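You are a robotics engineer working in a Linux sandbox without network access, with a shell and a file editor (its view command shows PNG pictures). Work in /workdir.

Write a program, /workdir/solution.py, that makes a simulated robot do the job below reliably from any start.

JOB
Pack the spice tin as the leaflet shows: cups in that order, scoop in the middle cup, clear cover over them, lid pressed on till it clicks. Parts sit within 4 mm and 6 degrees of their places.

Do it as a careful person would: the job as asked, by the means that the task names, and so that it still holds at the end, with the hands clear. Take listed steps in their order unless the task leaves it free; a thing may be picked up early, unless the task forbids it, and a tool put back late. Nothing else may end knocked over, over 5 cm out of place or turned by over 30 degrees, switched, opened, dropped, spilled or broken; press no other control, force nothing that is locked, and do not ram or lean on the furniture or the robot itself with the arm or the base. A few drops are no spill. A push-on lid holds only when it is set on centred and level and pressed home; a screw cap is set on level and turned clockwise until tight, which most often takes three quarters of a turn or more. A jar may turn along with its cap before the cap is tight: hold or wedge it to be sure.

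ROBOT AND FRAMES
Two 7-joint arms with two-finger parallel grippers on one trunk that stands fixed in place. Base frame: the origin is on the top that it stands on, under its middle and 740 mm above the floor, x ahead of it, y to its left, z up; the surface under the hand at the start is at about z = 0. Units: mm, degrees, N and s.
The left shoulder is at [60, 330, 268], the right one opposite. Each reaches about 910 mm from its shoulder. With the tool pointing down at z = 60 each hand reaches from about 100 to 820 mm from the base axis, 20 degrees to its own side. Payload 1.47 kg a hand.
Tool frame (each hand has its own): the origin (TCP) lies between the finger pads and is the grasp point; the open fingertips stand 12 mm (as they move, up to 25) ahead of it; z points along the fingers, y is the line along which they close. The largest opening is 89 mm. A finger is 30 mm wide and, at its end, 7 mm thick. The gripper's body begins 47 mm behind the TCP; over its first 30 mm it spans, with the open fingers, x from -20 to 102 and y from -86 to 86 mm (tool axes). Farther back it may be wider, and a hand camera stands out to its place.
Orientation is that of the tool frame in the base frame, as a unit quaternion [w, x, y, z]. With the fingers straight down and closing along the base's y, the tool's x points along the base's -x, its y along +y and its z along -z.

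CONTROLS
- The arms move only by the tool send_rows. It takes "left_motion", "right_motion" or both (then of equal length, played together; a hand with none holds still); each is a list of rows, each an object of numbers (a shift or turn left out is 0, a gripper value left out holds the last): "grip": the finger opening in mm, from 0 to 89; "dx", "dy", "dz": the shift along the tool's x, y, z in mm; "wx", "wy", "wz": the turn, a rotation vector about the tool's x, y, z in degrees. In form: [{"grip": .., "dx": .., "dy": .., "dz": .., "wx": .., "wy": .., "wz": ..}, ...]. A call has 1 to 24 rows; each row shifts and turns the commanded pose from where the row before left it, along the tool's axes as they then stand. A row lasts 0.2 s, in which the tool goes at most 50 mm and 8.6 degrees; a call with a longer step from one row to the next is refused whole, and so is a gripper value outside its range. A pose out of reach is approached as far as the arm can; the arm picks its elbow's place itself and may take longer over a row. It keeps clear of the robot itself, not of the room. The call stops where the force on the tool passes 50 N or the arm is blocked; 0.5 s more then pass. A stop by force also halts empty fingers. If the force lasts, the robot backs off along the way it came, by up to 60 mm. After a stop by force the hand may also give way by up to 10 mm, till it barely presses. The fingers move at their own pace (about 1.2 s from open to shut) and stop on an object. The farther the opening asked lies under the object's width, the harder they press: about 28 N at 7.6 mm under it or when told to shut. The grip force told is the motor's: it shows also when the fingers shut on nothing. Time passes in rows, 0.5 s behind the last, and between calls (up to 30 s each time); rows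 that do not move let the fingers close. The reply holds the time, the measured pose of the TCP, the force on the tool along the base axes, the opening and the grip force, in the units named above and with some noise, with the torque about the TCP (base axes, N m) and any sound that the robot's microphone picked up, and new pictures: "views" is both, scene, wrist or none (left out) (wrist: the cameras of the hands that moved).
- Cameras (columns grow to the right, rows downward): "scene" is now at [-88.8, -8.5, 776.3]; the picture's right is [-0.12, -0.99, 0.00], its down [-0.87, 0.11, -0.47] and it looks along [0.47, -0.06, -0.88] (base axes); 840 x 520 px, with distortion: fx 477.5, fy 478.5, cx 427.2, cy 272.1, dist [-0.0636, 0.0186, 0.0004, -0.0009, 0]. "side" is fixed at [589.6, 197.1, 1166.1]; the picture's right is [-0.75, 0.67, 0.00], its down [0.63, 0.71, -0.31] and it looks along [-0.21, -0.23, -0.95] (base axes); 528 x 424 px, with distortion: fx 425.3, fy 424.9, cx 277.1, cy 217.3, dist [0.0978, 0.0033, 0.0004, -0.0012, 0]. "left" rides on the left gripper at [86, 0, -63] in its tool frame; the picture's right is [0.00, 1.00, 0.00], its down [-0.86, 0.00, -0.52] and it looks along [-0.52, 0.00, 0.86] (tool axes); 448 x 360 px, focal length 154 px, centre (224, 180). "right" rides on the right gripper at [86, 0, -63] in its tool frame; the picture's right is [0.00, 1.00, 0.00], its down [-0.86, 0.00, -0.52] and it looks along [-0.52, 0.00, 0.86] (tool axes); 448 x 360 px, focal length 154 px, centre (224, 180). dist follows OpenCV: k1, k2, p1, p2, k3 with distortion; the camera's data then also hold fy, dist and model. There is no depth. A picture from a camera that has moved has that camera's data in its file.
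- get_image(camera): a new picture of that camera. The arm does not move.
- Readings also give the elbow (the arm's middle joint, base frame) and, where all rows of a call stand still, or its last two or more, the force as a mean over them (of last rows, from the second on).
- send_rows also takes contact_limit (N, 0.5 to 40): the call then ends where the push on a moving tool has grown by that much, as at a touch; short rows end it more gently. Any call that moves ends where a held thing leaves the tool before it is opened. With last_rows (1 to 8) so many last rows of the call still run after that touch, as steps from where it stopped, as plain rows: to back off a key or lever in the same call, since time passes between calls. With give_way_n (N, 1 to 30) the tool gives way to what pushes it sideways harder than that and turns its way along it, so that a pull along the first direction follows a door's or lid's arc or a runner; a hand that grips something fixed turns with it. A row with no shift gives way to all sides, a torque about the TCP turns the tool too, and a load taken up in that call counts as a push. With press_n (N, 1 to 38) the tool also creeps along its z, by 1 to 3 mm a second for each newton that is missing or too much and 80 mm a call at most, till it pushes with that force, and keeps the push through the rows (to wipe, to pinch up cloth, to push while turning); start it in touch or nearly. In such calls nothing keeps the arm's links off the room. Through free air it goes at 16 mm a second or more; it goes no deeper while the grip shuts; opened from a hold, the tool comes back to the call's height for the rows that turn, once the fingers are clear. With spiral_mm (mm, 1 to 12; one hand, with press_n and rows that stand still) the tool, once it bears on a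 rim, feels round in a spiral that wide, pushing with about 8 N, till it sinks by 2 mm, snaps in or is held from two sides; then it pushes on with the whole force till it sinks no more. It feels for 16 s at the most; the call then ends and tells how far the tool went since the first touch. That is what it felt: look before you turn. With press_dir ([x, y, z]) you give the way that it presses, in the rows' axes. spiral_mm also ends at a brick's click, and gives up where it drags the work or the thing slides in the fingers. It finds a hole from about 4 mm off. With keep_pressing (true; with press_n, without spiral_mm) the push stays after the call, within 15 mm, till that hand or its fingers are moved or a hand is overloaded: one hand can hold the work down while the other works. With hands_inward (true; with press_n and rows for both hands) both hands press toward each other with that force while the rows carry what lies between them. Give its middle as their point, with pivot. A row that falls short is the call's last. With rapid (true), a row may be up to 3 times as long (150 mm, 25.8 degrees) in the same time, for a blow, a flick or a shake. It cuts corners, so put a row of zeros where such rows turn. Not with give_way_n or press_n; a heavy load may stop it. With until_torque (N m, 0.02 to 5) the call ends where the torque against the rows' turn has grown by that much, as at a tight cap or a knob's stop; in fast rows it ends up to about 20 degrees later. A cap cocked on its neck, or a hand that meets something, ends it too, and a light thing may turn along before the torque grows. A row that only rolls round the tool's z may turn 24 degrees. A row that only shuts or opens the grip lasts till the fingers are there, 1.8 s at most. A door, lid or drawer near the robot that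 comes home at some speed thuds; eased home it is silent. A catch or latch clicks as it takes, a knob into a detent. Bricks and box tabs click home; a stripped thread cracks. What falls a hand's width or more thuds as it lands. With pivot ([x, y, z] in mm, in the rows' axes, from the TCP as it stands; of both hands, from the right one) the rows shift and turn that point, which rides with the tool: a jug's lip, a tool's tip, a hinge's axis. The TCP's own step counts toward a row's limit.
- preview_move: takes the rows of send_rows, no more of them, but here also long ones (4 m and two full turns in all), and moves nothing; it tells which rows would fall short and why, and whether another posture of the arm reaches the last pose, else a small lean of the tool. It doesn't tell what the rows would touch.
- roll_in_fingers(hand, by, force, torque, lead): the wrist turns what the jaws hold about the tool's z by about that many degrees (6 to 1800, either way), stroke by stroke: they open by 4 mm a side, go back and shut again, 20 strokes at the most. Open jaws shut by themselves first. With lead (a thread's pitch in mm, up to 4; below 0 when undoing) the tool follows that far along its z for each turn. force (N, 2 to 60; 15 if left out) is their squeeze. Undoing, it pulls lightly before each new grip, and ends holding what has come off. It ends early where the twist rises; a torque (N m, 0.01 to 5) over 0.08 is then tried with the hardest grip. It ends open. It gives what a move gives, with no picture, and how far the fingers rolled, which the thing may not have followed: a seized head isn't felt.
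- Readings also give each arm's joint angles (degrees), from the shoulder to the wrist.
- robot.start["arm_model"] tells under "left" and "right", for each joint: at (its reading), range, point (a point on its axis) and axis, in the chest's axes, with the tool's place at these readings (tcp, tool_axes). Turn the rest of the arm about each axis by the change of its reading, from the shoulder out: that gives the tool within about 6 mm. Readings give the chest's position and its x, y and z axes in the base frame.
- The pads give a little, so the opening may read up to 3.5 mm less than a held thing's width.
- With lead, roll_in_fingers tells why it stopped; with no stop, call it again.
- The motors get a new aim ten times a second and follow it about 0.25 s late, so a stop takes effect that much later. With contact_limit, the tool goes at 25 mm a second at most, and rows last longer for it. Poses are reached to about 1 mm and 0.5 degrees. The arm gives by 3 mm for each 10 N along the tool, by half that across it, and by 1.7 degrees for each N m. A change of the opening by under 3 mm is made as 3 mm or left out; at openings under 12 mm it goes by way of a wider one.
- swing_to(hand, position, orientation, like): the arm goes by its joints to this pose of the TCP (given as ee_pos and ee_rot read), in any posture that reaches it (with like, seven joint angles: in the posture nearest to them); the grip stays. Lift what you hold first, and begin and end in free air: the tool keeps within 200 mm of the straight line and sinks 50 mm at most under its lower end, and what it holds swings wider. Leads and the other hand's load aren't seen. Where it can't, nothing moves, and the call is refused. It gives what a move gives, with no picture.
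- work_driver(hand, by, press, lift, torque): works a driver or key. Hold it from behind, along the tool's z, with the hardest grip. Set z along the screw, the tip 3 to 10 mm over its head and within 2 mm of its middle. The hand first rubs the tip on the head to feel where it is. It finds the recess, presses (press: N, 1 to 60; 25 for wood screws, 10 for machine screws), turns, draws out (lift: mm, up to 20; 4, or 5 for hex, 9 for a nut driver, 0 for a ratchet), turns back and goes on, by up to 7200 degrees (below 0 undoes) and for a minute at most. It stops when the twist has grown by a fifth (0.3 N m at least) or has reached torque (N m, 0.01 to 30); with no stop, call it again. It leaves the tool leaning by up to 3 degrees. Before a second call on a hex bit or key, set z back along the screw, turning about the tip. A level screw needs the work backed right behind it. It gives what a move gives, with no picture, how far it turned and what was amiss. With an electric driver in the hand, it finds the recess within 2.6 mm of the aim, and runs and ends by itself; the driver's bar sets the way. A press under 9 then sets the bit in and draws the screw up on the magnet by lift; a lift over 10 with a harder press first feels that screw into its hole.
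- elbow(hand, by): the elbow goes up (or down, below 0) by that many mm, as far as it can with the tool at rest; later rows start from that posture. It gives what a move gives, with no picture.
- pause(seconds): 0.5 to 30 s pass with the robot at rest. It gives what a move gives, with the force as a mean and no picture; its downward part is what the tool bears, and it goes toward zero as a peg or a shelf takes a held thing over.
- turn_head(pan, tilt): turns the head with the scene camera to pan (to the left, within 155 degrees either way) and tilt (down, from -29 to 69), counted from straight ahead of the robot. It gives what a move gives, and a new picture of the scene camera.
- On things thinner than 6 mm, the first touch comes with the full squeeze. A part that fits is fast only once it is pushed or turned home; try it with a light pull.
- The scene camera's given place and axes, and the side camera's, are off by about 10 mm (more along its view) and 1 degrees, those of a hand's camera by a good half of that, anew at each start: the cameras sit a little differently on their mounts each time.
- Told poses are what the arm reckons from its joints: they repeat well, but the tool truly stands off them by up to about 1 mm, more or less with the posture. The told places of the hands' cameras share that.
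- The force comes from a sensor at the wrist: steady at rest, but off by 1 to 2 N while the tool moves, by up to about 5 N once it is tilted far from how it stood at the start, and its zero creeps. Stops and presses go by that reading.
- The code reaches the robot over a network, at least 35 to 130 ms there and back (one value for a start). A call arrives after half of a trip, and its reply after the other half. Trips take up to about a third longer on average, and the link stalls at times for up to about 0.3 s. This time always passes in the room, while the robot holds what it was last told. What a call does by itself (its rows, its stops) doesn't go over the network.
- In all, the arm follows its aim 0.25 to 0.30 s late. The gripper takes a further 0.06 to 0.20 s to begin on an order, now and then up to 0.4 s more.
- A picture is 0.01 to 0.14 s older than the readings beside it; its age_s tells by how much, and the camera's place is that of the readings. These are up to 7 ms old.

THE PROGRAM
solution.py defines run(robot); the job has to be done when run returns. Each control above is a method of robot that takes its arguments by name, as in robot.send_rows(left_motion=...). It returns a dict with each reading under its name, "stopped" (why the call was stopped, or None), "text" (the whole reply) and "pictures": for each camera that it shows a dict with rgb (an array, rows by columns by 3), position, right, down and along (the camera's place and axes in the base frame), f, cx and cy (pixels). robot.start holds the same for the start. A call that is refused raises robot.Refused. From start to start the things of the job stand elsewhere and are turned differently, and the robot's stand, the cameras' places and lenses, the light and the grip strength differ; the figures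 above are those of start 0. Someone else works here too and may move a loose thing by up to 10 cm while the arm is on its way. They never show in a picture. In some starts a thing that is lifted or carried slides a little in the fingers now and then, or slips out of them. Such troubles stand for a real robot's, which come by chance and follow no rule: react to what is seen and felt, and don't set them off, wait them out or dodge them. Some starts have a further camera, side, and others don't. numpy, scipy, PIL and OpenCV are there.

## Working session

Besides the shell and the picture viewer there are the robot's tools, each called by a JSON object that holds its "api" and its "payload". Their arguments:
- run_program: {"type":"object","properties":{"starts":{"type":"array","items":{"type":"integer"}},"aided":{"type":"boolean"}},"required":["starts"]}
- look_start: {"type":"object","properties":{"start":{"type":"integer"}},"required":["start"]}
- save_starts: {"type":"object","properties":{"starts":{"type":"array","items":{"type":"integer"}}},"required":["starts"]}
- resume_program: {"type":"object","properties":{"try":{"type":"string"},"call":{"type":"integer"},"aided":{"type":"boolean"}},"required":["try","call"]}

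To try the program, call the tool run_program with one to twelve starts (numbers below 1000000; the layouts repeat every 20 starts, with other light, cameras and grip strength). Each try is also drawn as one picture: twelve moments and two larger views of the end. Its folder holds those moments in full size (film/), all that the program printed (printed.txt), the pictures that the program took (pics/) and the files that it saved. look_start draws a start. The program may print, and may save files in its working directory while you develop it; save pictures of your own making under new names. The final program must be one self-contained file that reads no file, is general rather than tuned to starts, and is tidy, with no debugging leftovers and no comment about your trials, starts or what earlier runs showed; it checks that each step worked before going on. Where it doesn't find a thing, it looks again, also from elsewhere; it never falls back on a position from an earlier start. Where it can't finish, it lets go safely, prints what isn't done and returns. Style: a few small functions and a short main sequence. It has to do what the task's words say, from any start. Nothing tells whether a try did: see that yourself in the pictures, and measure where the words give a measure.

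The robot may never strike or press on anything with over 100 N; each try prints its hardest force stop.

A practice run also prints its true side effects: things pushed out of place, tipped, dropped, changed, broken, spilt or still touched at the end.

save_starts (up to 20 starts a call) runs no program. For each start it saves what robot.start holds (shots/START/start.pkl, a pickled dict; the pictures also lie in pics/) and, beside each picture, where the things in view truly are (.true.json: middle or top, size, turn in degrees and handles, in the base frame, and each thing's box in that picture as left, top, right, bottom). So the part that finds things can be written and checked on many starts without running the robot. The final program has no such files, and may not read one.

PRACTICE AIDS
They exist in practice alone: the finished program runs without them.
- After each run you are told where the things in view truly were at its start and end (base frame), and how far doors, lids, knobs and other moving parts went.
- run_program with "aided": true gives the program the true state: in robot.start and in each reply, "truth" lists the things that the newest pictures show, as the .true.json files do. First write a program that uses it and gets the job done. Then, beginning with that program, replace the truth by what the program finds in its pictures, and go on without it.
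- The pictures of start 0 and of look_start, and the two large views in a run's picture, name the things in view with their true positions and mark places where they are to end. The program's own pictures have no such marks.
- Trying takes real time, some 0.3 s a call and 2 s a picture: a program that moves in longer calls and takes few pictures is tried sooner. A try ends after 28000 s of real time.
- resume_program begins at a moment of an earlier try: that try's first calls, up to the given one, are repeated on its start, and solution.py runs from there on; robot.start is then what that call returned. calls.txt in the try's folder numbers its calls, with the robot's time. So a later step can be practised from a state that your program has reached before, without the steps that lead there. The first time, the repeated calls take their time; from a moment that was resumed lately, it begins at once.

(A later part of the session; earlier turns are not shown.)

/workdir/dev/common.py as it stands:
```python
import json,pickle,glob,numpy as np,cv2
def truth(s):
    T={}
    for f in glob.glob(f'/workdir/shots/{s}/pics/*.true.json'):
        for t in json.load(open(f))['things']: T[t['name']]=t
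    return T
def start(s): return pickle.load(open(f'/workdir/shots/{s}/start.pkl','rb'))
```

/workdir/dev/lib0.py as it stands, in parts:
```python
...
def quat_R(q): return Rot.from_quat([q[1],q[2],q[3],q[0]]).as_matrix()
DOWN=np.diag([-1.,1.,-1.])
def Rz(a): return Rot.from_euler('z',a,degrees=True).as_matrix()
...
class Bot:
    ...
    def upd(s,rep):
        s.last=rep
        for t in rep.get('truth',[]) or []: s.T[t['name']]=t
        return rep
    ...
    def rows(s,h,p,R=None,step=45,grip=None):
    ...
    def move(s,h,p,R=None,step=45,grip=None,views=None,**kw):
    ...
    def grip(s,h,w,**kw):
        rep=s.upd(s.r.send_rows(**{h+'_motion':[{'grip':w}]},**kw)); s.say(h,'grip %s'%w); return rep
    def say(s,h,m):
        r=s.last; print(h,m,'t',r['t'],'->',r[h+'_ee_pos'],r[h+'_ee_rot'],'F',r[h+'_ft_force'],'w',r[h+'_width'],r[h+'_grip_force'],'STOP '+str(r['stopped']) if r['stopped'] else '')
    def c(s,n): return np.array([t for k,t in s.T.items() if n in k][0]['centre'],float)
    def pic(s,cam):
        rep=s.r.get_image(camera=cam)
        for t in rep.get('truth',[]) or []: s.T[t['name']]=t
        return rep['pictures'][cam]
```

View /workdir/runs/003_start1/film.png

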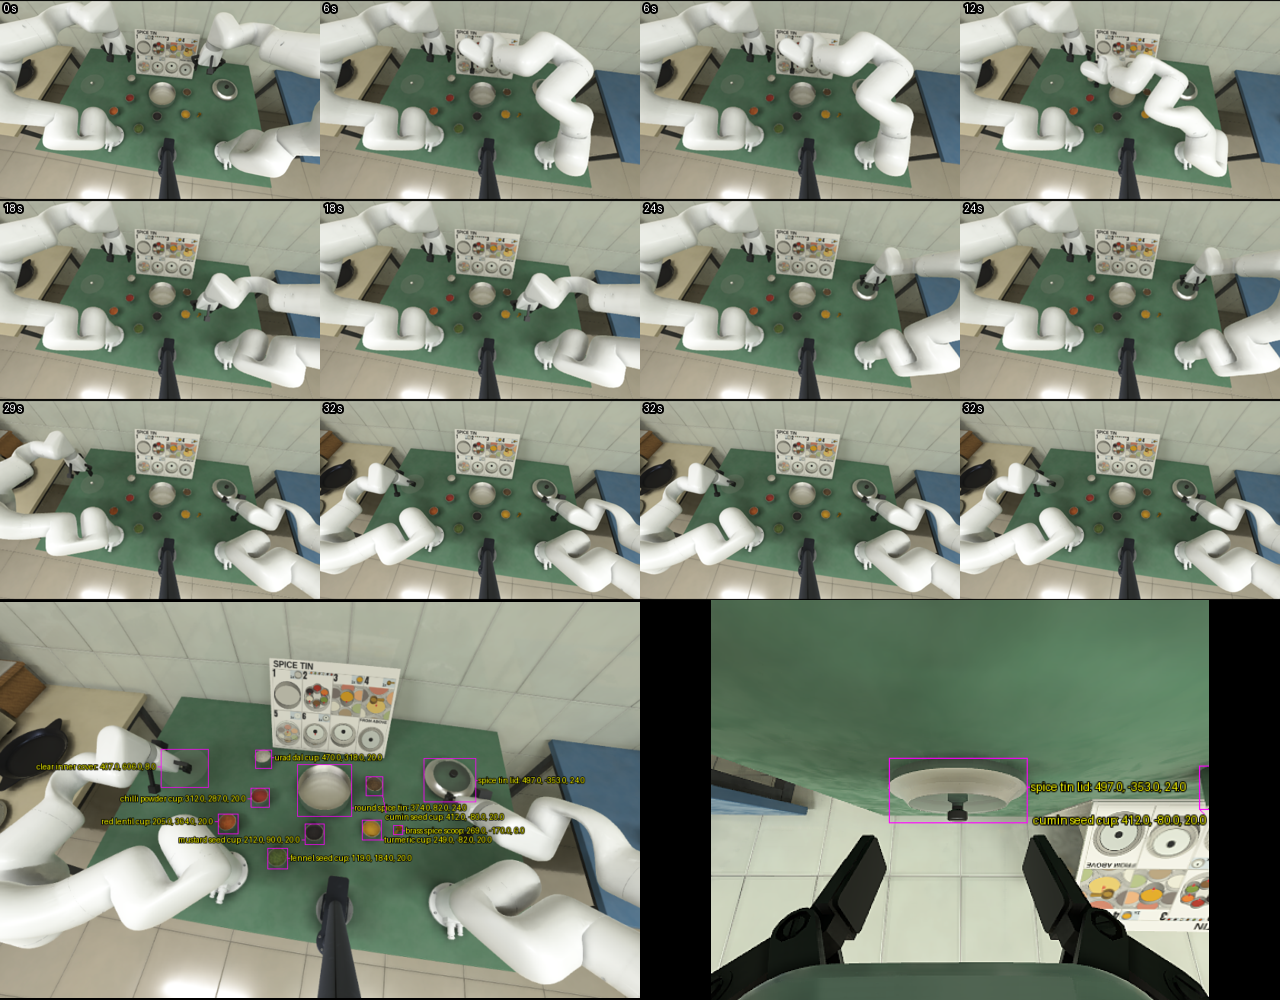

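```bash
cd /workdir; cat > dev/mont.py <<'E'
import sys,cv2,numpy as np
# mont.py out scale cols [rot] files...
out,sc,cols=sys.argv[1],float(sys.argv[2]),int(sys.argv[3]); fs=sys.argv[4:]
rot=False
if fs[0]=='rot': rot=True; fs=fs[1:]
ims=[]
for f in fs:
    crop=None
    if ':' in f: f,c=f.split(':'); crop=list(map(int,c.split(',')))
    im=cv2.imread(f)
    if crop: im=im[crop[1]:crop[3],crop[0]:crop[2]]
    if rot: im=im[::-1,::-1]
    im=cv2.resize(im,None,fx=sc,fy=sc,interpolation=cv2.INTER_CUBIC if sc>=1 else cv2.INTER_AREA); cv2.putText(im,f.split('/')[-1][:-4],(4,16),0,0.5,(0,255,255),1); ims.append(im)
H=max(i.shape[0] for i in ims);W=max(i.shape[1] for i in ims)
ims=[cv2.copyMakeBorder(i,0,H-i.shape[0],0,W-i.shape[1],0) for i in ims]
while len(ims)%cols: ims.append(ims[0]*0)
cv2.imwrite(out,np.vstack([np.hstack(ims[i:i+cols]) for i in range(0,len(ims),cols)]))
E
P=runs/003_start1/pics; python3 dev/mont.py view/a.png 2 2 rot $P/005_right.png $P/007_right.png $P/008_right.png $P/009_right.png;  python3 dev/mont.py view/b.png 1.5 3 rot $P/002_right.png $P/013_right.png $P/017_right.png $P/020_right.png $P/025_left.png $P/026_left.png
```

```text
(no output)
```

View /workdir/view/a.png

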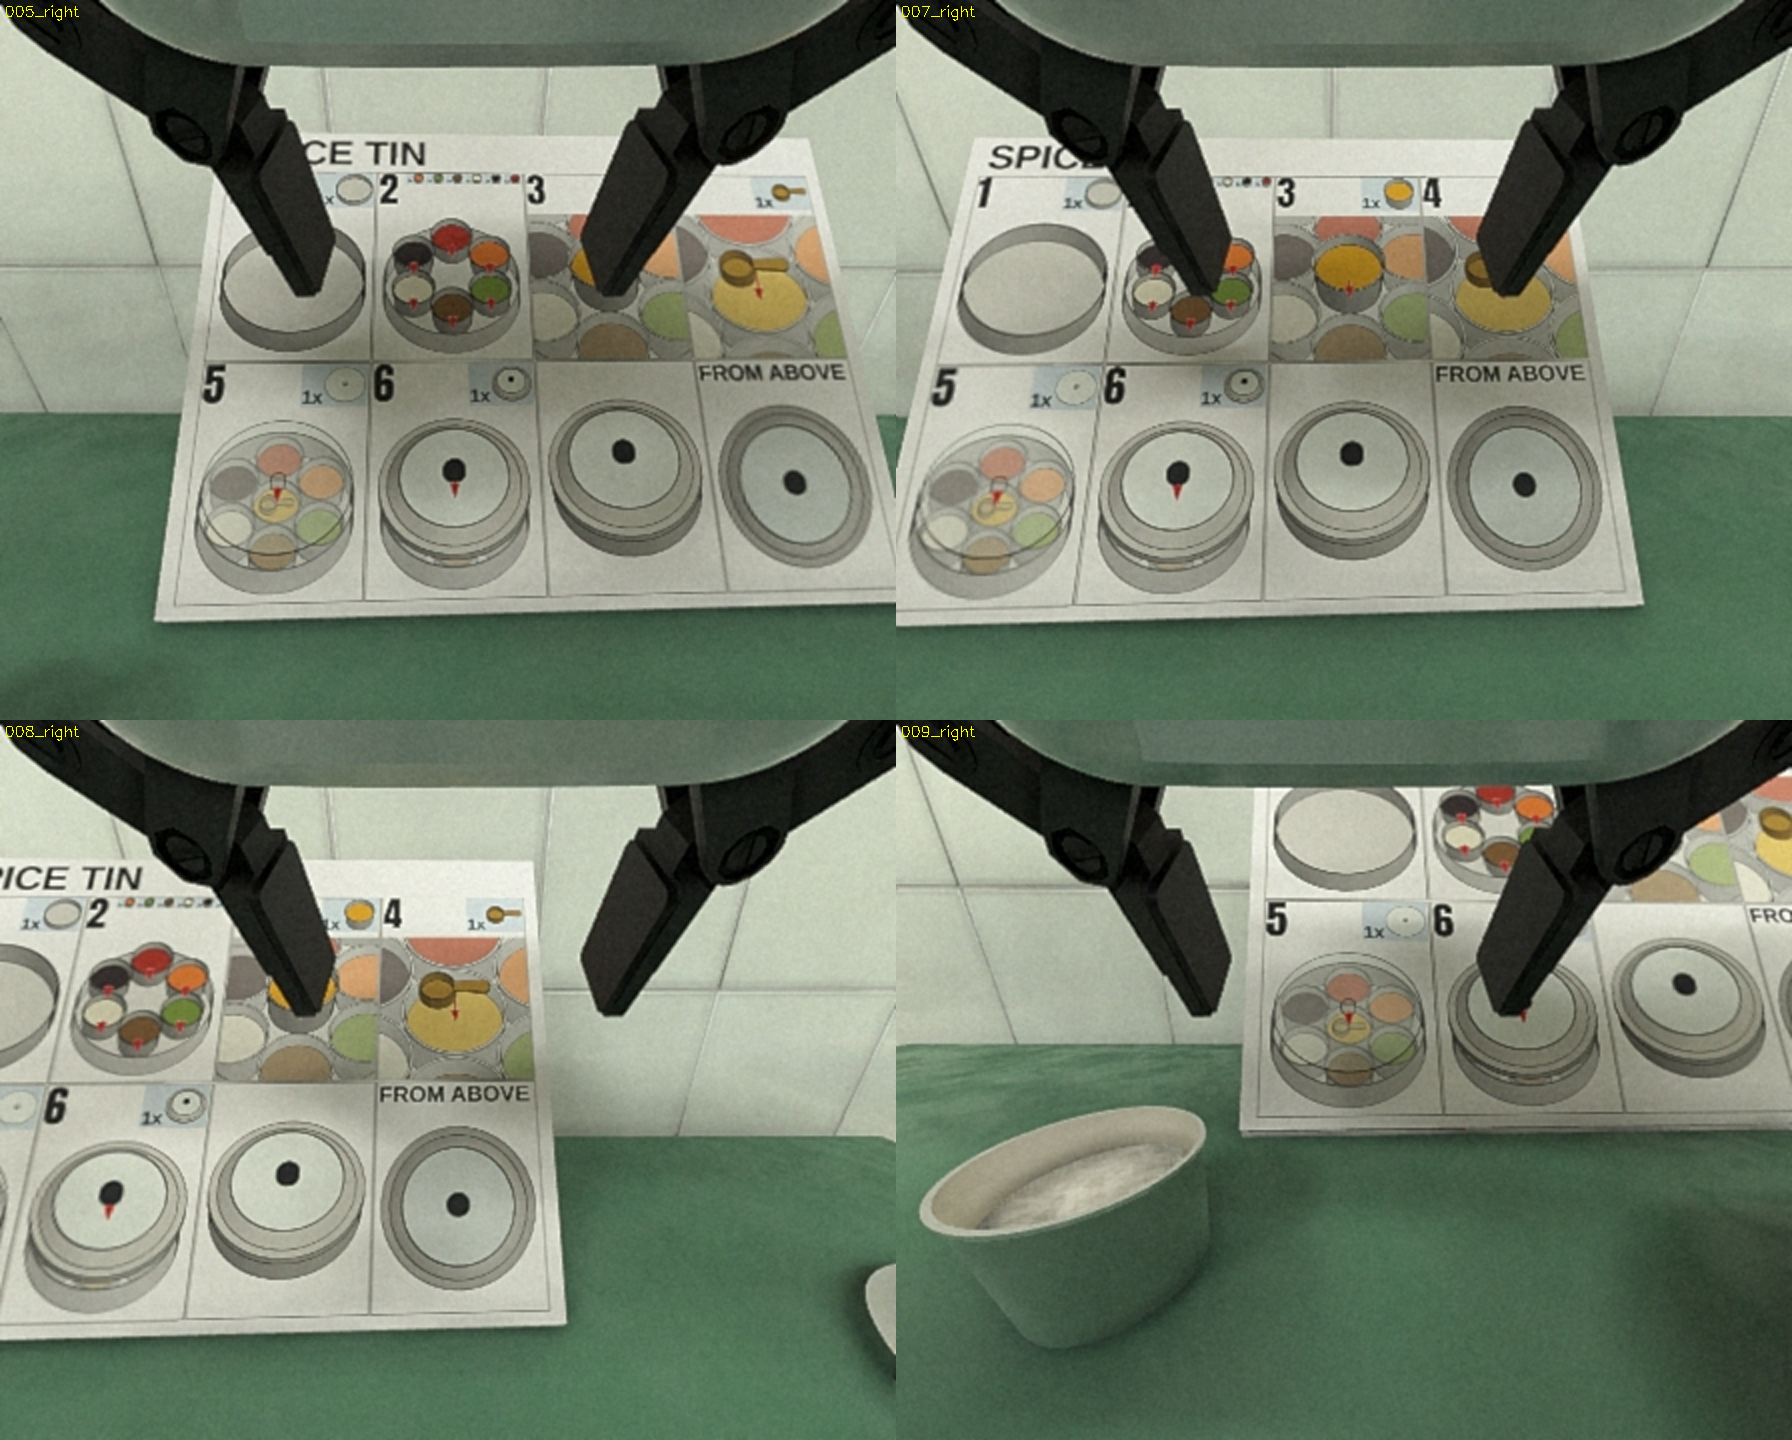

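View /workdir/view/b.png

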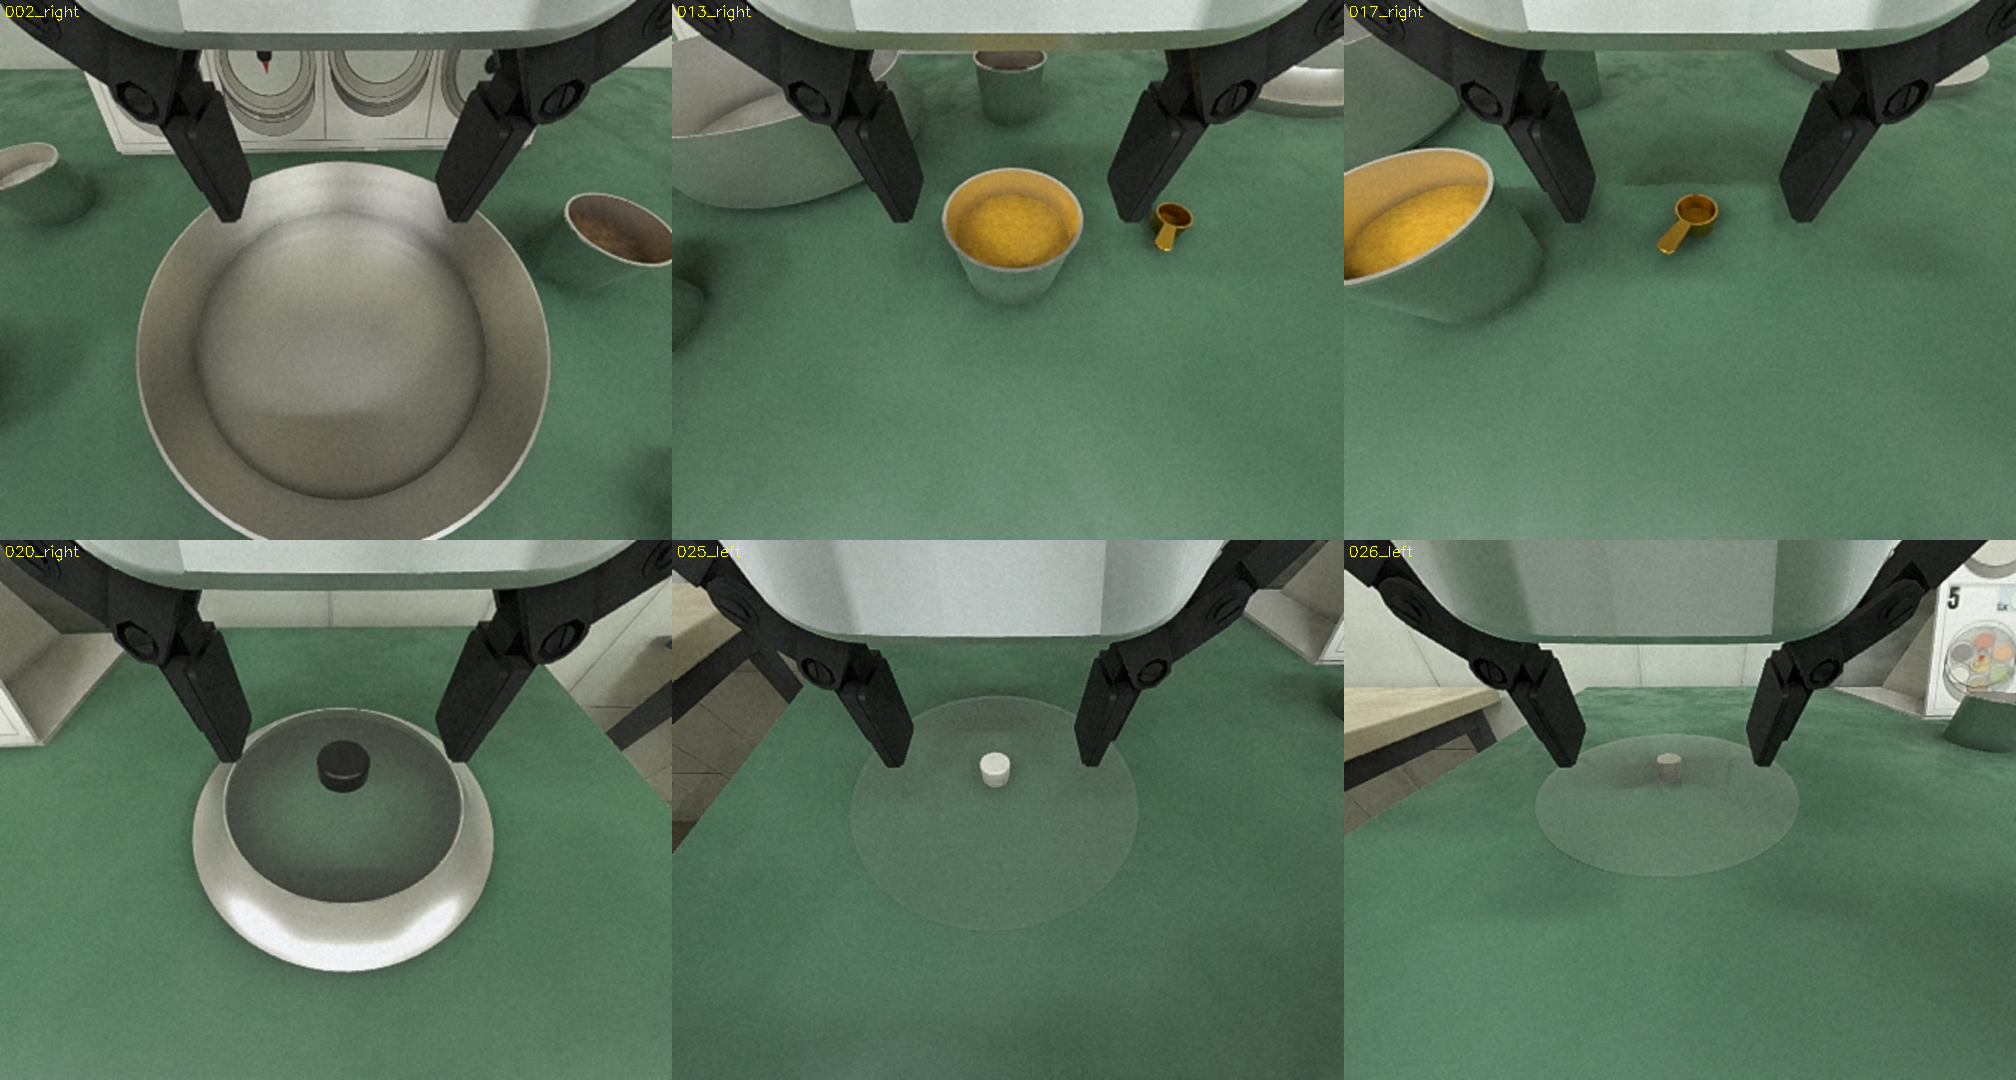

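```bash
cd /workdir/dev; python3 -c "
from common import *
from lib0 import *
for s in range(20):
    st=start(s); o=[]
    for h in ('left','right'):
        p=np.array(st[h+'_ee_pos']);R=quat_R(st[h+'_ee_rot']);c=st['pictures'][h]
        o.append((np.round(R.T@(c['position']-p)).tolist(),np.round(R.T@c['along'],2).tolist(),np.round(R.T@c['right'],2).tolist()))
    print(s,*o)
"; cd ..; cat dev/lib0.py > solution.py; cat >> solution.py <<'E'
def tip(w): return 12+np.sqrt(55**2-(35.465-(88.8-w)/2)**2)-42.04
def run(robot):
    b=Bot(robot); h='right'
    def tr(n):
        b.pic('scene'); t=[t for k,t in b.T.items() if n in k][0]; print('   TRUE',n,t['centre'],t['tilt'],t['foot_top_z'],t['yaw'])
    b.move(h,[320,-120,100],DOWN,grip=0)
    for i in range(2):
        b.upd(robot.send_rows(right_motion=[{}])); b.say(h,'zero')
    for i in range(2): b.move(h,[320,-120,100],DOWN)
    b.move(h,[320,-120,32],DOWN)
    r=b.move(h,[320,-120,15],DOWN,step=1,contact_limit=3); print(r['text'][:600])
    b.upd(robot.send_rows(right_motion=[{}])); b.say(h,'zero')
    b.move(h,[320,-120,90],DOWN)
    c=b.c('turmeric'); b.move(h,[c[0],c[1],90],DOWN); b.move(h,[c[0],c[1],65],DOWN)
    b.move(h,[c[0],c[1],40],DOWN,step=1.2,contact_limit=3)
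    b.move(h,[c[0],c[1],25+30],DOWN)
    for w in (20,26,30,34,38): b.grip(h,w)
    tr('turmeric')
    r=b.move(h,[c[0],c[1],120],DOWN,step=20,views='wrist'); print(r['text'][:100]); tr('turmeric')
    b.move(h,[c[0]+50,c[1],120],Rz(30)@DOWN); tr('turmeric')
    b.move(h,[c[0],c[1],120],DOWN); tr('turmeric')
    b.move(h,[c[0],c[1],62],DOWN); 
    b.move(h,[c[0],c[1],48],DOWN,step=1,contact_limit=3); tr('turmeric')
    b.grip(h,15); tr('turmeric')
    b.move(h,[c[0],c[1],100],DOWN); 
    c=b.c('cumin'); b.move(h,[c[0],c[1]-25,100],DOWN,grip=20); b.move(h,[c[0],c[1]-25,55],DOWN,step=15)
    b.grip(h,0); tr('cumin')
    r=b.move(h,[c[0],c[1]-25,120],DOWN,step=20,views='wrist'); tr('cumin')
    b.move(h,[c[0],c[1]-25,62],DOWN); 
    b.move(h,[c[0],c[1]-25,48],DOWN,step=1,contact_limit=3); tr('cumin')
    b.grip(h,15); tr('cumin')
    b.move(h,[c[0],c[1]-25,100],DOWN);  tr('cumin')
    r=robot.preview_move(right_motion=b.rows(h,[23,213,100],DOWN,step=100)); print({k:v for k,v in r.items() if k!='truth'})
E
```

```text
0 ([87.0, 0.0, -63.0], [-0.52, -0.0, 0.86], [-0.0, 1.0, 0.0]) ([87.0, -0.0, -63.0], [-0.52, -0.0, 0.86], [0.0, 1.0, 0.0])
1 ([84.0, -1.0, -61.0], [-0.52, -0.0, 0.86], [0.0, 1.0, 0.0]) ([86.0, -1.0, -62.0], [-0.52, -0.0, 0.86], [-0.0, 1.0, 0.0])
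2 ([87.0, 0.0, -63.0], [-0.52, 0.0, 0.86], [0.0, 1.0, -0.0]) ([88.0, 0.0, -62.0], [-0.52, 0.0, 0.86], [0.0, 1.0, -0.0])
3 ([86.0, 0.0, -63.0], [-0.52, 0.0, 0.86], [-0.0, 1.0, -0.0]) ([86.0, 1.0, -63.0], [-0.52, 0.0, 0.86], [0.0, 1.0, -0.0])
4 ([85.0, 0.0, -63.0], [-0.52, 0.0, 0.86], [0.0, 1.0, -0.0]) ([86.0, 0.0, -63.0], [-0.52, 0.0, 0.86], [0.0, 1.0, -0.0])
5 ([87.0, 1.0, -63.0], [-0.52, 0.0, 0.86], [0.0, 1.0, -0.0]) ([87.0, 0.0, -63.0], [-0.52, 0.0, 0.86], [0.0, 1.0, -0.0])
6 ([86.0, 1.0, -63.0], [-0.52, -0.0, 0.86], [-0.0, 1.0, -0.0]) ([86.0, 1.0, -62.0], [-0.52, -0.0, 0.86], [-0.0, 1.0, 0.0])
7 ([86.0, -1.0, -63.0], [-0.52, 0.0, 0.86], [0.0, 1.0, 0.0]) ([85.0, -1.0, -63.0], [-0.52, 0.0, 0.86], [0.0, 1.0, 0.0])
8 ([87.0, 0.0, -63.0], [-0.52, 0.0, 0.86], [0.0, 1.0, -0.0]) ([87.0, 1.0, -63.0], [-0.52, 0.0, 0.86], [-0.0, 1.0, -0.0])
9 ([85.0, 1.0, -63.0], [-0.52, -0.0, 0.86], [-0.0, 1.0, 0.0]) ([85.0, 1.0, -63.0], [-0.52, 0.0, 0.86], [0.0, 1.0, 0.0])
10 ([86.0, 1.0, -63.0], [-0.52, -0.0, 0.86], [-0.0, 1.0, -0.0]) ([86.0, 1.0, -63.0], [-0.52, 0.0, 0.86], [-0.0, 1.0, -0.0])
11 ([86.0, 0.0, -63.0], [-0.52, 0.0, 0.86], [-0.0, 1.0, -0.0]) ([87.0, 0.0, -63.0], [-0.52, 0.0, 0.85], [-0.0, 1.0, -0.0])
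12 ([86.0, -1.0, -63.0], [-0.52, 0.0, 0.86], [0.0, 1.0, -0.0]) ([86.0, -1.0, -63.0], [-0.52, 0.0, 0.86], [0.0, 1.0, -0.0])
13 ([86.0, -1.0, -63.0], [-0.52, -0.0, 0.86], [-0.0, 1.0, -0.0]) ([86.0, -1.0, -63.0], [-0.52, -0.0, 0.86], [-0.0, 1.0, 0.0])
14 ([86.0, 0.0, -63.0], [-0.52, 0.0, 0.86], [0.0, 1.0, -0.0]) ([87.0, 0.0, -63.0], [-0.52, 0.0, 0.86], [-0.0, 1.0, -0.0])
15 ([87.0, -1.0, -63.0], [-0.52, -0.0, 0.85], [-0.0, 1.0, 0.0]) ([88.0, -1.0, -62.0], [-0.52, -0.0, 0.85], [-0.0, 1.0, 0.0])
16 ([86.0, 0.0, -63.0], [-0.52, -0.0, 0.86], [0.0, 1.0, 0.0]) ([86.0, 1.0, -63.0], [-0.52, 0.0, 0.86], [0.0, 1.0, 0.0])
17 ([86.0, 1.0, -63.0], [-0.52, -0.0, 0.86], [-0.0, 1.0, 0.0]) ([85.0, 0.0, -63.0], [-0.52, -0.0, 0.86], [-0.0, 1.0, 0.0])
18 ([86.0, -1.0, -63.0], [-0.52, -0.0, 0.86], [-0.0, 1.0, 0.0]) ([86.0, -0.0, -62.0], [-0.52, -0.0, 0.86], [-0.0, 1.0, 0.0])
19 ([87.0, 1.0, -63.0], [-0.52, 0.0, 0.86], [-0.0, 1.0, -0.0]) ([87.0, 0.0, -63.0], [-0.52, 0.0, 0.86], [-0.0, 1.0, -0.0])
```

{"api": "run_program", "payload": {"starts": [1], "aided": true}}

```text
start 1: the program ran to its end; ended at 43 s after 45 calls; force stops 0; side effects: none; picture: runs/004_start1/film.png
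truly, at the start (base frame, mm): round spice tin middle [374.0, 82.0, 24.0], turned -78.0 degrees; turmeric cup middle [249.0, -82.0, 20.0], turned -117.0 degrees; chilli powder cup middle [312.0, 287.0, 20.0], turned -72.0 degrees; mustard seed cup middle [212.0, 90.0, 20.0], turned 42.0 degrees; urad dal cup middle [470.0, 318.0, 20.0], turned 80.0 degrees; cumin seed cup middle [412.0, -80.0, 20.0], turned 163.0 degrees; fennel seed cup middle [119.0, 184.0, 20.0], turned 42.0 degrees; red lentil cup middle [205.0, 364.0, 20.0], turned -72.0 degrees; brass spice scoop middle [269.0, -170.0, 6.0], turned 148.0 degrees; clear inner cover middle [407.0, 606.0, 8.0], turned -21.0 degrees; spice tin lid middle [497.0, -353.0, 24.0], turned -130.0 degrees; leaflet middle [645.0, 98.0, 133.0], turned -89.0 degrees
truly, at the end (base frame, mm): round spice tin middle [374.0, 82.0, 24.0], turned -78.0 degrees; turmeric cup middle [249.0, -74.0, 20.0], turned -117.0 degrees; chilli powder cup middle [312.0, 287.0, 20.0], turned -72.0 degrees; mustard seed cup middle [212.0, 90.0, 20.0], turned 42.0 degrees; urad dal cup middle [470.0, 318.0, 20.0], turned 80.0 degrees; cumin seed cup middle [413.0, -82.0, 20.0], turned 162.0 degrees; fennel seed cup middle [119.0, 184.0, 20.0], turned 42.0 degrees; red lentil cup middle [205.0, 364.0, 20.0], turned -72.0 degrees; brass spice scoop middle [269.0, -170.0, 6.0], turned 148.0 degrees; clear inner cover middle [407.0, 606.0, 8.0], turned -21.0 degrees; spice tin lid middle [497.0, -353.0, 24.0], turned -130.0 degrees; leaflet middle [645.0, 98.0, 133.0], turned -89.0 degrees
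0, -80.9, 64.7] [-0.003, -0.001, 1.0, 0.001] F [-0.6, -0.6, 1.8] w 37.9 0.0 STOP stopped in row 3 (right hand): the force on the tool changed by as much as was asked; the commanded pose now lies on the row's line, as far along as the tool got
   TRUE turmeric [249.0, -83.0, 20.0] 0 [0.0, 40.0] -117.0
right grip 15 t 31.1 -> [248.6, -81.9, 65.5] [-0.002, -0.001, 1.0, 0.001] F [-0.2, -1.0, 3.0] w 15.1 0.0 
   TRUE turmeric [249.0, -74.0, 20.0] 0 [0.0, 40.0] -117.0
right move [249. -82. 100.] t 32.0 -> [249.1, -82.4, 99.0] [0.002, -0.001, 1.0, 0.0] F [-0.1, 0.4, 0.1] w 14.8 0.1 
right move [ 412. -105.  100.] t 33.6 -> [411.9, -105.0, 99.6] [-0.003, 0.002, 1.0, -0.001] F [0.1, -0.1, -0.2] w 19.9 0.1 
right move [ 412. -105.   55.] t 34.8 -> [412.0, -104.8, 54.6] [0.001, -0.002, 1.0, -0.001] F [-0.1, 0.6, 0.2] w 19.9 0.0 
right grip 0 t 36.0 -> [412.5, -103.6, 56.6] [0.002, -0.004, 1.0, 0.004] F [-0.8, 1.3, 3.1] w 7.6 25.6 
   TRUE cumin [412.0, -81.0, 21.0] 2 [0.0, 42.0] 164.0
right move [ 412. -105.  120.] t 37.6 -> [411.0, -105.9, 119.2] [-0.002, 0.003, 1.0, -0.005] F [-0.2, 0.2, -0.6] w 7.2 26.1 
   TRUE cumin [411.0, -85.0, 82.0] 7 [58.0, 106.0] 163.0
right move [ 412. -105.   62.] t 38.7 -> [412.7, -104.9, 61.1] [0.0, 0.002, 1.0, 0.0] F [0.1, 0.2, -0.4] w 7.2 26.1 
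right move [ 412. -105.   48.] t 40.2 -> [412.9, -104.7, 59.4] [0.0, 0.002, 1.0, 0.001] F [0.3, 0.1, 0.4] w 7.2 25.9 STOP stopped in row 4 (right hand): the force on the tool changed by as much as was asked; the commanded pose now lies on the row's line, as far along as the tool got
   TRUE cumin [413.0, -83.0, 23.0] 7 [-1.0, 46.0] 163.0
right grip 15 t 41.5 -> [412.9, -104.8, 59.4] [0.0, -0.003, 1.0, 0.001] F [-0.1, 0.0, 0.2] w 15.1 0.0 
   TRUE cumin [413.0, -82.0, 20.0] 0 [0.0, 40.0] 162.0
right move [ 412. -105.  100.] t 42.5 -> [411.2, -105.1, 99.7] [0.001, 0.003, 1.0, 0.001] F [-0.1, -0.2, -0.2] w 15.1 0.2 
   TRUE cumin [413.0, -82.0, 20.0] 0 [0.0, 40.0] 162.0
{'stopped': None, 'text': "right hand would fall short: row 6 (row 6: the arm would meet the robot's body; short by 12.0 mm and 0.0 degrees; no clear posture reaches the last pose from here; it does with the tool turned by [11.0, 11.0, 0.0] degrees about the base axes)", 'right hand would fall short': "row 6 (row 6: the arm would meet the robot's body; short by 12.0 mm and 0.0 degrees; no clear posture reaches the last pose from here; it does with the tool turned by [11.0, 11.0, 0.0] degrees about the base axes)", 'pictures': {}}
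```

```bash
cd /workdir; cat runs/004*/printed.txt; ls runs/004*/pics | grep right.png
```

```text
right move [ 320 -120  100] t 1.6 -> [319.5, -120.1, 99.9] [0.001, 0.0, 1.0, 0.0] F [0.3, -0.3, 0.0] w 0.0 19.1 
right zero t 2.5 -> [319.8, -120.3, 99.9] [0.0, 0.0, 1.0, 0.0] F [0.2, 0.0, 0.2] w 0.0 19.1 
right zero t 3.3 -> [319.9, -120.3, 99.9] [0.0, 0.0, 1.0, 0.0] F [0.3, -0.3, 0.3] w 0.0 18.9 
right move [ 320 -120  100] t 4.2 -> [319.8, -120.3, 99.9] [0.0, 0.0, 1.0, 0.0] F [0.3, -0.1, 0.3] w 0.0 19.2 
right move [ 320 -120  100] t 5.0 -> [319.9, -120.3, 99.9] [0.0, 0.0, 1.0, 0.0] F [0.2, -0.2, 0.4] w 0.0 19.0 
right move [ 320 -120   32] t 6.0 -> [320.5, -119.7, 32.1] [-0.001, -0.001, 1.0, -0.001] F [0.2, 0.2, 0.1] w 0.0 18.5 
right move [ 320 -120   15] t 8.5 -> [320.3, -119.6, 24.9] [0.0, 0.0, 1.0, 0.0] F [-0.1, 0.1, 0.6] w 0.0 19.1 STOP stopped in row 9 (right hand): the force on the tool changed by as much as was asked; the commanded pose now lies on the row's line, as far along as the tool got
t: 8.5
left_ee_pos: [427.5, 320.1, 266.8]
left_ee_rot: [0.001, -0.001, 1.0, 0.0]
left_ft_force: [0.1, 0.0, 0.3]
left_torque: [0.0, 0.01, 0.0]
left_width: 88.8
left_grip_force: 0.0
left_joint angles: [70.6, -41.6, -53.7, 129.4, -32.9, 80.1, -148.5]
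left_elbow: [43.1, 505.0, 507.9]
right_ee_pos: [320.3, -119.6, 24.9]
right_ee_rot: [0.0, 0.0, 1.0, 0.0]
right_ft_force: [-0.1, 0.1, 0.6]
right_torque: [0.01, -0.03, 0.01]
right_width: 0.0
right_grip_force: 19.1
right_joint angles: [55.9, 1.2, -16.8, 156.9, 0.9, 22.0, -141.8]
right_elbow: [104.1, -292.2, 559.9]
right joints allow a turn about the tool
right zero t 9.3 -> [320.3, -119.6, 24.9] [0.0, 0.0, 1.0, 0.0] F [0.0, 0.1, 0.6] w 0.0 18.8 
right move [ 320 -120   90] t 10.3 -> [320.0, -120.4, 89.6] [0.002, 0.0, 1.0, 0.001] F [-0.1, -0.4, 0.1] w 0.0 19.8 
right move [249. -82.  90.] t 11.4 -> [248.5, -80.8, 90.4] [0.001, -0.001, 1.0, -0.001] F [0.1, 0.5, -0.1] w 0.0 19.0 
right move [249. -82.  65.] t 12.2 -> [249.3, -83.4, 64.7] [-0.003, 0.0, 1.0, -0.002] F [-0.3, -0.1, 0.0] w 0.0 19.2 
right move [249. -82.  40.] t 15.6 -> [249.8, -81.6, 50.7] [-0.002, 0.0, 1.0, -0.001] F [-0.2, 0.1, 0.7] w 0.0 19.2 STOP stopped in row 14 (right hand): the force on the tool changed by as much as was asked; the commanded pose now lies on the row's line, as far along as the tool got
right move [249. -82.  55.] t 16.4 -> [248.2, -82.4, 55.2] [0.003, -0.001, 1.0, 0.004] F [0.1, 0.2, 0.1] w 0.0 19.5 
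right grip 20 t 17.7 -> [248.3, -82.4, 55.1] [0.003, -0.001, 1.0, 0.004] F [0.2, 0.4, -0.1] w 19.9 0.0 
right grip 26 t 18.9 -> [248.3, -82.4, 55.2] [0.003, -0.001, 1.0, 0.004] F [-0.1, 0.2, 0.4] w 25.2 0.0 
right grip 30 t 19.9 -> [248.2, -82.4, 55.1] [0.003, -0.001, 1.0, 0.004] F [0.0, 0.2, 0.1] w 30.0 0.1 
right grip 34 t 21.3 -> [248.2, -82.4, 55.0] [0.003, -0.001, 1.0, 0.004] F [0.0, 0.1, -0.2] w 34.4 0.1 
right grip 38 t 22.7 -> [248.1, -82.4, 55.1] [0.003, 0.003, 1.0, 0.004] F [0.1, -0.3, -0.4] w 37.9 0.1 
   TRUE turmeric [248.0, -83.0, 20.0] 1 [0.0, 41.0] -117.0
right move [249. -82. 120.] t 24.2 -> [249.8, -81.4, 120.2] [-0.002, -0.001, 1.0, -0.002] F [-0.2, 0.1, -0.4] w 37.9 0.1 
t: 24.2
left_ee_pos: [427.5, 320.0, 266.8]
left_ee_rot: [0.001, -0.001, 1.0, 0.0]
left_ft_force: [-0
   TRUE turmeric [248.0, -83.0, 20.0] 0 [0.0, 40.0] -117.0
right move [299. -82. 120.] t 25.7 -> [299.3, -82.1, 119.7] [-0.001, -0.26, 0.966, -0.001] F [-0.2, 0.1, 0.0] w 37.9 0.0 
   TRUE turmeric [248.0, -83.0, 20.0] 0 [0.0, 40.0] -117.0
right move [249. -82. 120.] t 27.3 -> [248.7, -82.0, 119.9] [0.003, 0.001, 1.0, 0.002] F [-0.1, 0.2, 0.2] w 37.9 0.0 
   TRUE turmeric [248.0, -83.0, 20.0] 0 [0.0, 40.0] -117.0
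right move [249. -82.  62.] t 28.4 -> [249.0, -80.9, 64.6] [-0.002, 0.0, 1.0, 0.002] F [-0.3, -0.7, 5.9] w 37.9 0.1 
right move [249. -82.  48.] t 29.6 -> [249.0, -80.9, 64.7] [-0.003, -0.001, 1.0, 0.001] F [-0.6, -0.6, 1.8] w 37.9 0.0 STOP stopped in row 3 (right hand): the force on the tool changed by as much as was asked; the commanded pose now lies on the row's line, as far along as the tool got
   TRUE turmeric [249.0, -83.0, 20.0] 0 [0.0, 40.0] -117.0
right grip 15 t 31.1 -> [248.6, -81.9, 65.5] [-0.002, -0.001, 1.0, 0.001] F [-0.2, -1.0, 3.0] w 15.1 0.0 
   TRUE turmeric [249.0, -74.0, 20.0] 0 [0.0, 40.0] -117.0
right move [249. -82. 100.] t 32.0 -> [249.1, -82.4, 99.0] [0.002, -0.001, 1.0, 0.0] F [-0.1, 0.4, 0.1] w 14.8 0.1 
right move [ 412. -105.  100.] t 33.6 -> [411.9, -105.0, 99.6] [-0.003, 0.002, 1.0, -0.001] F [0.1, -0.1, -0.2] w 19.9 0.1 
right move [ 412. -105.   55.] t 34.8 -> [412.0, -104.8, 54.6] [0.001, -0.002, 1.0, -0.001] F [-0.1, 0.6, 0.2] w 19.9 0.0 
right grip 0 t 36.0 -> [412.5, -103.6, 56.6] [0.002, -0.004, 1.0, 0.004] F [-0.8, 1.3, 3.1] w 7.6 25.6 
   TRUE cumin [412.0, -81.0, 21.0] 2 [0.0, 42.0] 164.0
right move [ 412. -105.  120.] t 37.6 -> [411.0, -105.9, 119.2] [-0.002, 0.003, 1.0, -0.005] F [-0.2, 0.2, -0.6] w 7.2 26.1 
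   TRUE cumin [411.0, -85.0, 82.0] 7 [58.0, 106.0] 163.0
right move [ 412. -105.   62.] t 38.7 -> [412.7, -104.9, 61.1] [0.0, 0.002, 1.0, 0.0] F [0.1, 0.2, -0.4] w 7.2 26.1 
right move [ 412. -105.   48.] t 40.2 -> [412.9, -104.7, 59.4] [0.0, 0.002, 1.0, 0.001] F [0.3, 0.1, 0.4] w 7.2 25.9 STOP stopped in row 4 (right hand): the force on the tool changed by as much as was asked; the commanded pose now lies on the row's line, as far along as the tool got
   TRUE cumin [413.0, -83.0, 23.0] 7 [-1.0, 46.0] 163.0
right grip 15 t 41.5 -> [412.9, -104.8, 59.4] [0.0, -0.003, 1.0, 0.001] F [-0.1, 0.0, 0.2] w 15.1 0.0 
   TRUE cumin [413.0, -82.0, 20.0] 0 [0.0, 40.0] 162.0
right move [ 412. -105.  100.] t 42.5 -> [411.2, -105.1, 99.7] [0.001, 0.003, 1.0, 0.001] F [-0.1, -0.2, -0.2] w 15.1 0.2 
   TRUE cumin [413.0, -82.0, 20.0] 0 [0.0, 40.0] 162.0
{'stopped': None, 'text': "right hand would fall short: row 6 (row 6: the arm would meet the robot's body; short by 12.0 mm and 0.0 degrees; no clear posture reaches the last pose from here; it does with the tool turned by [11.0, 11.0, 0.0] degrees about the base axes)", 'right hand would fall short': "row 6 (row 6: the arm would meet the robot's body; short by 12.0 mm and 0.0 degrees; no clear posture reaches the last pose from here; it does with the tool turned by [11.0, 11.0, 0.0] degrees about the base axes)", 'pictures': {}}
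000_right.png
024_right.png
040_right.png
```

```bash
cd /workdir; cat dev/lib0.py > solution.py; cat >> solution.py <<'E'
def tip(w): return 12+np.sqrt(55**2-(35.465-(88.8-w)/2)**2)-42.04
def run(robot):
    b=Bot(robot); h='right'
    def tr(n):
        b.pic('scene'); t=[t for k,t in b.T.items() if n in k][0]; print('   TRUE',n,t['centre'],t['tilt'],t['foot_top_z'],t['yaw'])
    c=b.c('turmeric'); b.move(h,[c[0],c[1],90],DOWN,grip=20)
    b.move(h,[c[0],c[1],25+28],DOWN,step=10)
    for w in (34,38,41,44,47): b.grip(h,w,views='wrist')
    tr('turmeric')
    r=b.move(h,[c[0],c[1],75],DOWN,step=5,views='wrist'); tr('turmeric')
    b.move(h,[c[0],c[1],120],DOWN,step=20,views='wrist'); tr('turmeric')
    b.move(h,[c[0]+50,c[1],120],Rz(30)@DOWN); tr('turmeric')
    b.move(h,[c[0],c[1],120],DOWN); tr('turmeric')
    b.move(h,[c[0],c[1],70],DOWN); 
    b.move(h,[c[0],c[1],48],DOWN,step=1,contact_limit=3); tr('turmeric')
    b.grip(h,15); tr('turmeric')
    b.move(h,[c[0],c[1],100],DOWN); 
    c=b.c('cumin'); b.move(h,[c[0],c[1],100],DOWN,grip=70); b.move(h,[c[0],c[1],52],DOWN,step=15)
    b.grip(h,45); tr('cumin')
    r=b.move(h,[c[0],c[1],120],DOWN,step=20,views='wrist'); tr('cumin')
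    b.move(h,[c[0],c[1],62],DOWN); 
    b.move(h,[c[0],c[1],45],DOWN,step=1,contact_limit=3); tr('cumin')
    b.grip(h,70); tr('cumin')
    b.move(h,[c[0],c[1],100],DOWN);  tr('cumin')
    for d in ([0,0,0],[0,0,0],[0.5,0,0],[1,0,0],[2,0,0],[2,1,0],[2,1,3],[0,0,0],[0,0,0]):
        b.move(h,np.array([c[0],c[1],100])+d,DOWN)
E
```

```text
(no output)
```

{"api": "run_program", "payload": {"starts": [1], "aided": true}}

```text
start 1: the program ran to its end; ended at 42 s after 44 calls; force stops 0; side effects: none; picture: runs/005_start1/film.png
truly, at the start (base frame, mm): round spice tin middle [374.0, 82.0, 24.0], turned -78.0 degrees; turmeric cup middle [249.0, -82.0, 20.0], turned -117.0 degrees; chilli powder cup middle [312.0, 287.0, 20.0], turned -72.0 degrees; mustard seed cup middle [212.0, 90.0, 20.0], turned 42.0 degrees; urad dal cup middle [470.0, 318.0, 20.0], turned 80.0 degrees; cumin seed cup middle [412.0, -80.0, 20.0], turned 163.0 degrees; fennel seed cup middle [119.0, 184.0, 20.0], turned 42.0 degrees; red lentil cup middle [205.0, 364.0, 20.0], turned -72.0 degrees; brass spice scoop middle [269.0, -170.0, 6.0], turned 148.0 degrees; clear inner cover middle [407.0, 606.0, 8.0], turned -21.0 degrees; spice tin lid middle [497.0, -353.0, 24.0], turned -130.0 degrees; leaflet middle [645.0, 98.0, 133.0], turned -89.0 degrees
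truly, at the end (base frame, mm): round spice tin middle [374.0, 82.0, 24.0], turned -78.0 degrees; turmeric cup middle [228.0, -60.0, 20.0], turned -127.0 degrees; chilli powder cup middle [312.0, 287.0, 20.0], turned -72.0 degrees; mustard seed cup middle [212.0, 90.0, 20.0], turned 42.0 degrees; urad dal cup middle [470.0, 318.0, 20.0], turned 80.0 degrees; cumin seed cup middle [413.0, -80.0, 20.0], turned 163.0 degrees; fennel seed cup middle [119.0, 184.0, 20.0], turned 42.0 degrees; red lentil cup middle [205.0, 364.0, 20.0], turned -72.0 degrees; brass spice scoop middle [269.0, -170.0, 6.0], turned 148.0 degrees; clear inner cover middle [407.0, 606.0, 8.0], turned -21.0 degrees; spice tin lid middle [497.0, -353.0, 24.0], turned -130.0 degrees; leaflet middle [645.0, 98.0, 133.0], turned -89.0 degrees
21.8 -> [249.1, -82.7, 99.2] [0.001, 0.001, 1.0, 0.0] F [-0.1, 0.1, 0.1] w 14.4 0.1 
right move [412. -80. 100.] t 23.3 -> [411.7, -79.3, 99.7] [-0.002, -0.003, 1.0, 0.001] F [0.0, 0.0, -0.1] w 69.6 0.1 
right move [412. -80.  52.] t 24.8 -> [411.9, -79.7, 52.0] [0.002, 0.0, 1.0, 0.001] F [-0.2, -0.1, 0.0] w 69.6 0.1 
right grip 45 t 26.2 -> [411.9, -79.7, 52.3] [0.003, 0.0, 1.0, 0.002] F [-0.1, -0.1, 1.2] w 55.6 24.8 
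   TRUE cumin [412.0, -80.0, 20.0] 0 [0.0, 40.0] 163.0
right move [412. -80. 120.] t 27.7 -> [412.4, -79.8, 119.8] [-0.003, 0.0, 1.0, 0.0] F [0.2, 0.1, -0.7] w 55.6 25.1 
   TRUE cumin [413.0, -80.0, 87.0] 1 [67.0, 108.0] 163.0
right move [412. -80.  62.] t 28.9 -> [412.2, -80.4, 62.4] [0.0, 0.0, 1.0, -0.004] F [0.0, 0.4, 0.0] w 55.6 24.8 
right move [412. -80.  45.] t 32.0 -> [412.4, -79.2, 52.5] [-0.001, 0.0, 1.0, 0.001] F [-0.1, 0.1, 0.6] w 55.6 24.6 STOP stopped in row 13 (right hand): the force on the tool changed by as much as was asked; the commanded pose now lies on the row's line, as far along as the tool got
   TRUE cumin [413.0, -80.0, 20.0] 0 [0.0, 40.0] 163.0
right grip 70 t 33.3 -> [412.4, -79.2, 52.4] [-0.001, 0.0, 1.0, 0.001] F [-0.1, 0.2, 0.2] w 70.3 0.0 
   TRUE cumin [413.0, -80.0, 20.0] 0 [0.0, 40.0] 163.0
right move [412. -80. 100.] t 34.4 -> [411.4, -81.2, 99.6] [0.003, 0.0, 1.0, 0.002] F [-0.2, -0.1, 0.3] w 70.3 0.0 
   TRUE cumin [413.0, -80.0, 20.0] 0 [0.0, 40.0] 163.0
right move [412. -80. 100.] t 35.4 -> [412.5, -79.8, 100.3] [-0.002, 0.0, 1.0, 0.001] F [-0.1, -0.2, -0.3] w 70.3 0.0 
right move [412. -80. 100.] t 36.2 -> [411.4, -79.8, 100.2] [-0.001, 0.0, 1.0, -0.004] F [-0.2, -0.1, -0.1] w 70.3 0.1 
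right move [412.5 -80.  100. ] t 37.0 -> [412.3, -79.9, 100.2] [0.003, 0.0, 1.0, 0.001] F [-0.2, 0.2, -0.1] w 70.3 0.2 
right move [413. -80. 100.] t 37.8 -> [413.6, -79.6, 100.0] [-0.002, 0.0, 1.0, 0.001] F [-0.1, -0.2, 0.3] w 70.3 0.0 
right move [414. -80. 100.] t 38.7 -> [413.6, -80.6, 100.1] [-0.002, 0.0, 1.0, 0.001] F [-0.6, 0.0, 0.2] w 70.3 0.1 
right move [414. -79. 100.] t 39.5 -> [414.0, -79.1, 100.1] [0.003, 0.001, 1.0, -0.003] F [0.0, 0.1, -0.1] w 70.3 0.2 
right move [414. -79. 103.] t 40.3 -> [414.1, -78.2, 102.5] [-0.001, 0.0, 1.0, 0.001] F [-0.4, -0.1, 0.3] w 70.3 0.0 
right move [412. -80. 100.] t 41.1 -> [412.4, -80.9, 100.4] [-0.001, 0.001, 1.0, 0.001] F [-0.1, -0.2, 0.2] w 70.3 0.0 
right move [412. -80. 100.] t 42.0 -> [412.1, -79.7, 100.2] [-0.001, 0.0, 1.0, 0.001] F [-0.1, 0.0, 0.2] w 70.3 0.0
```

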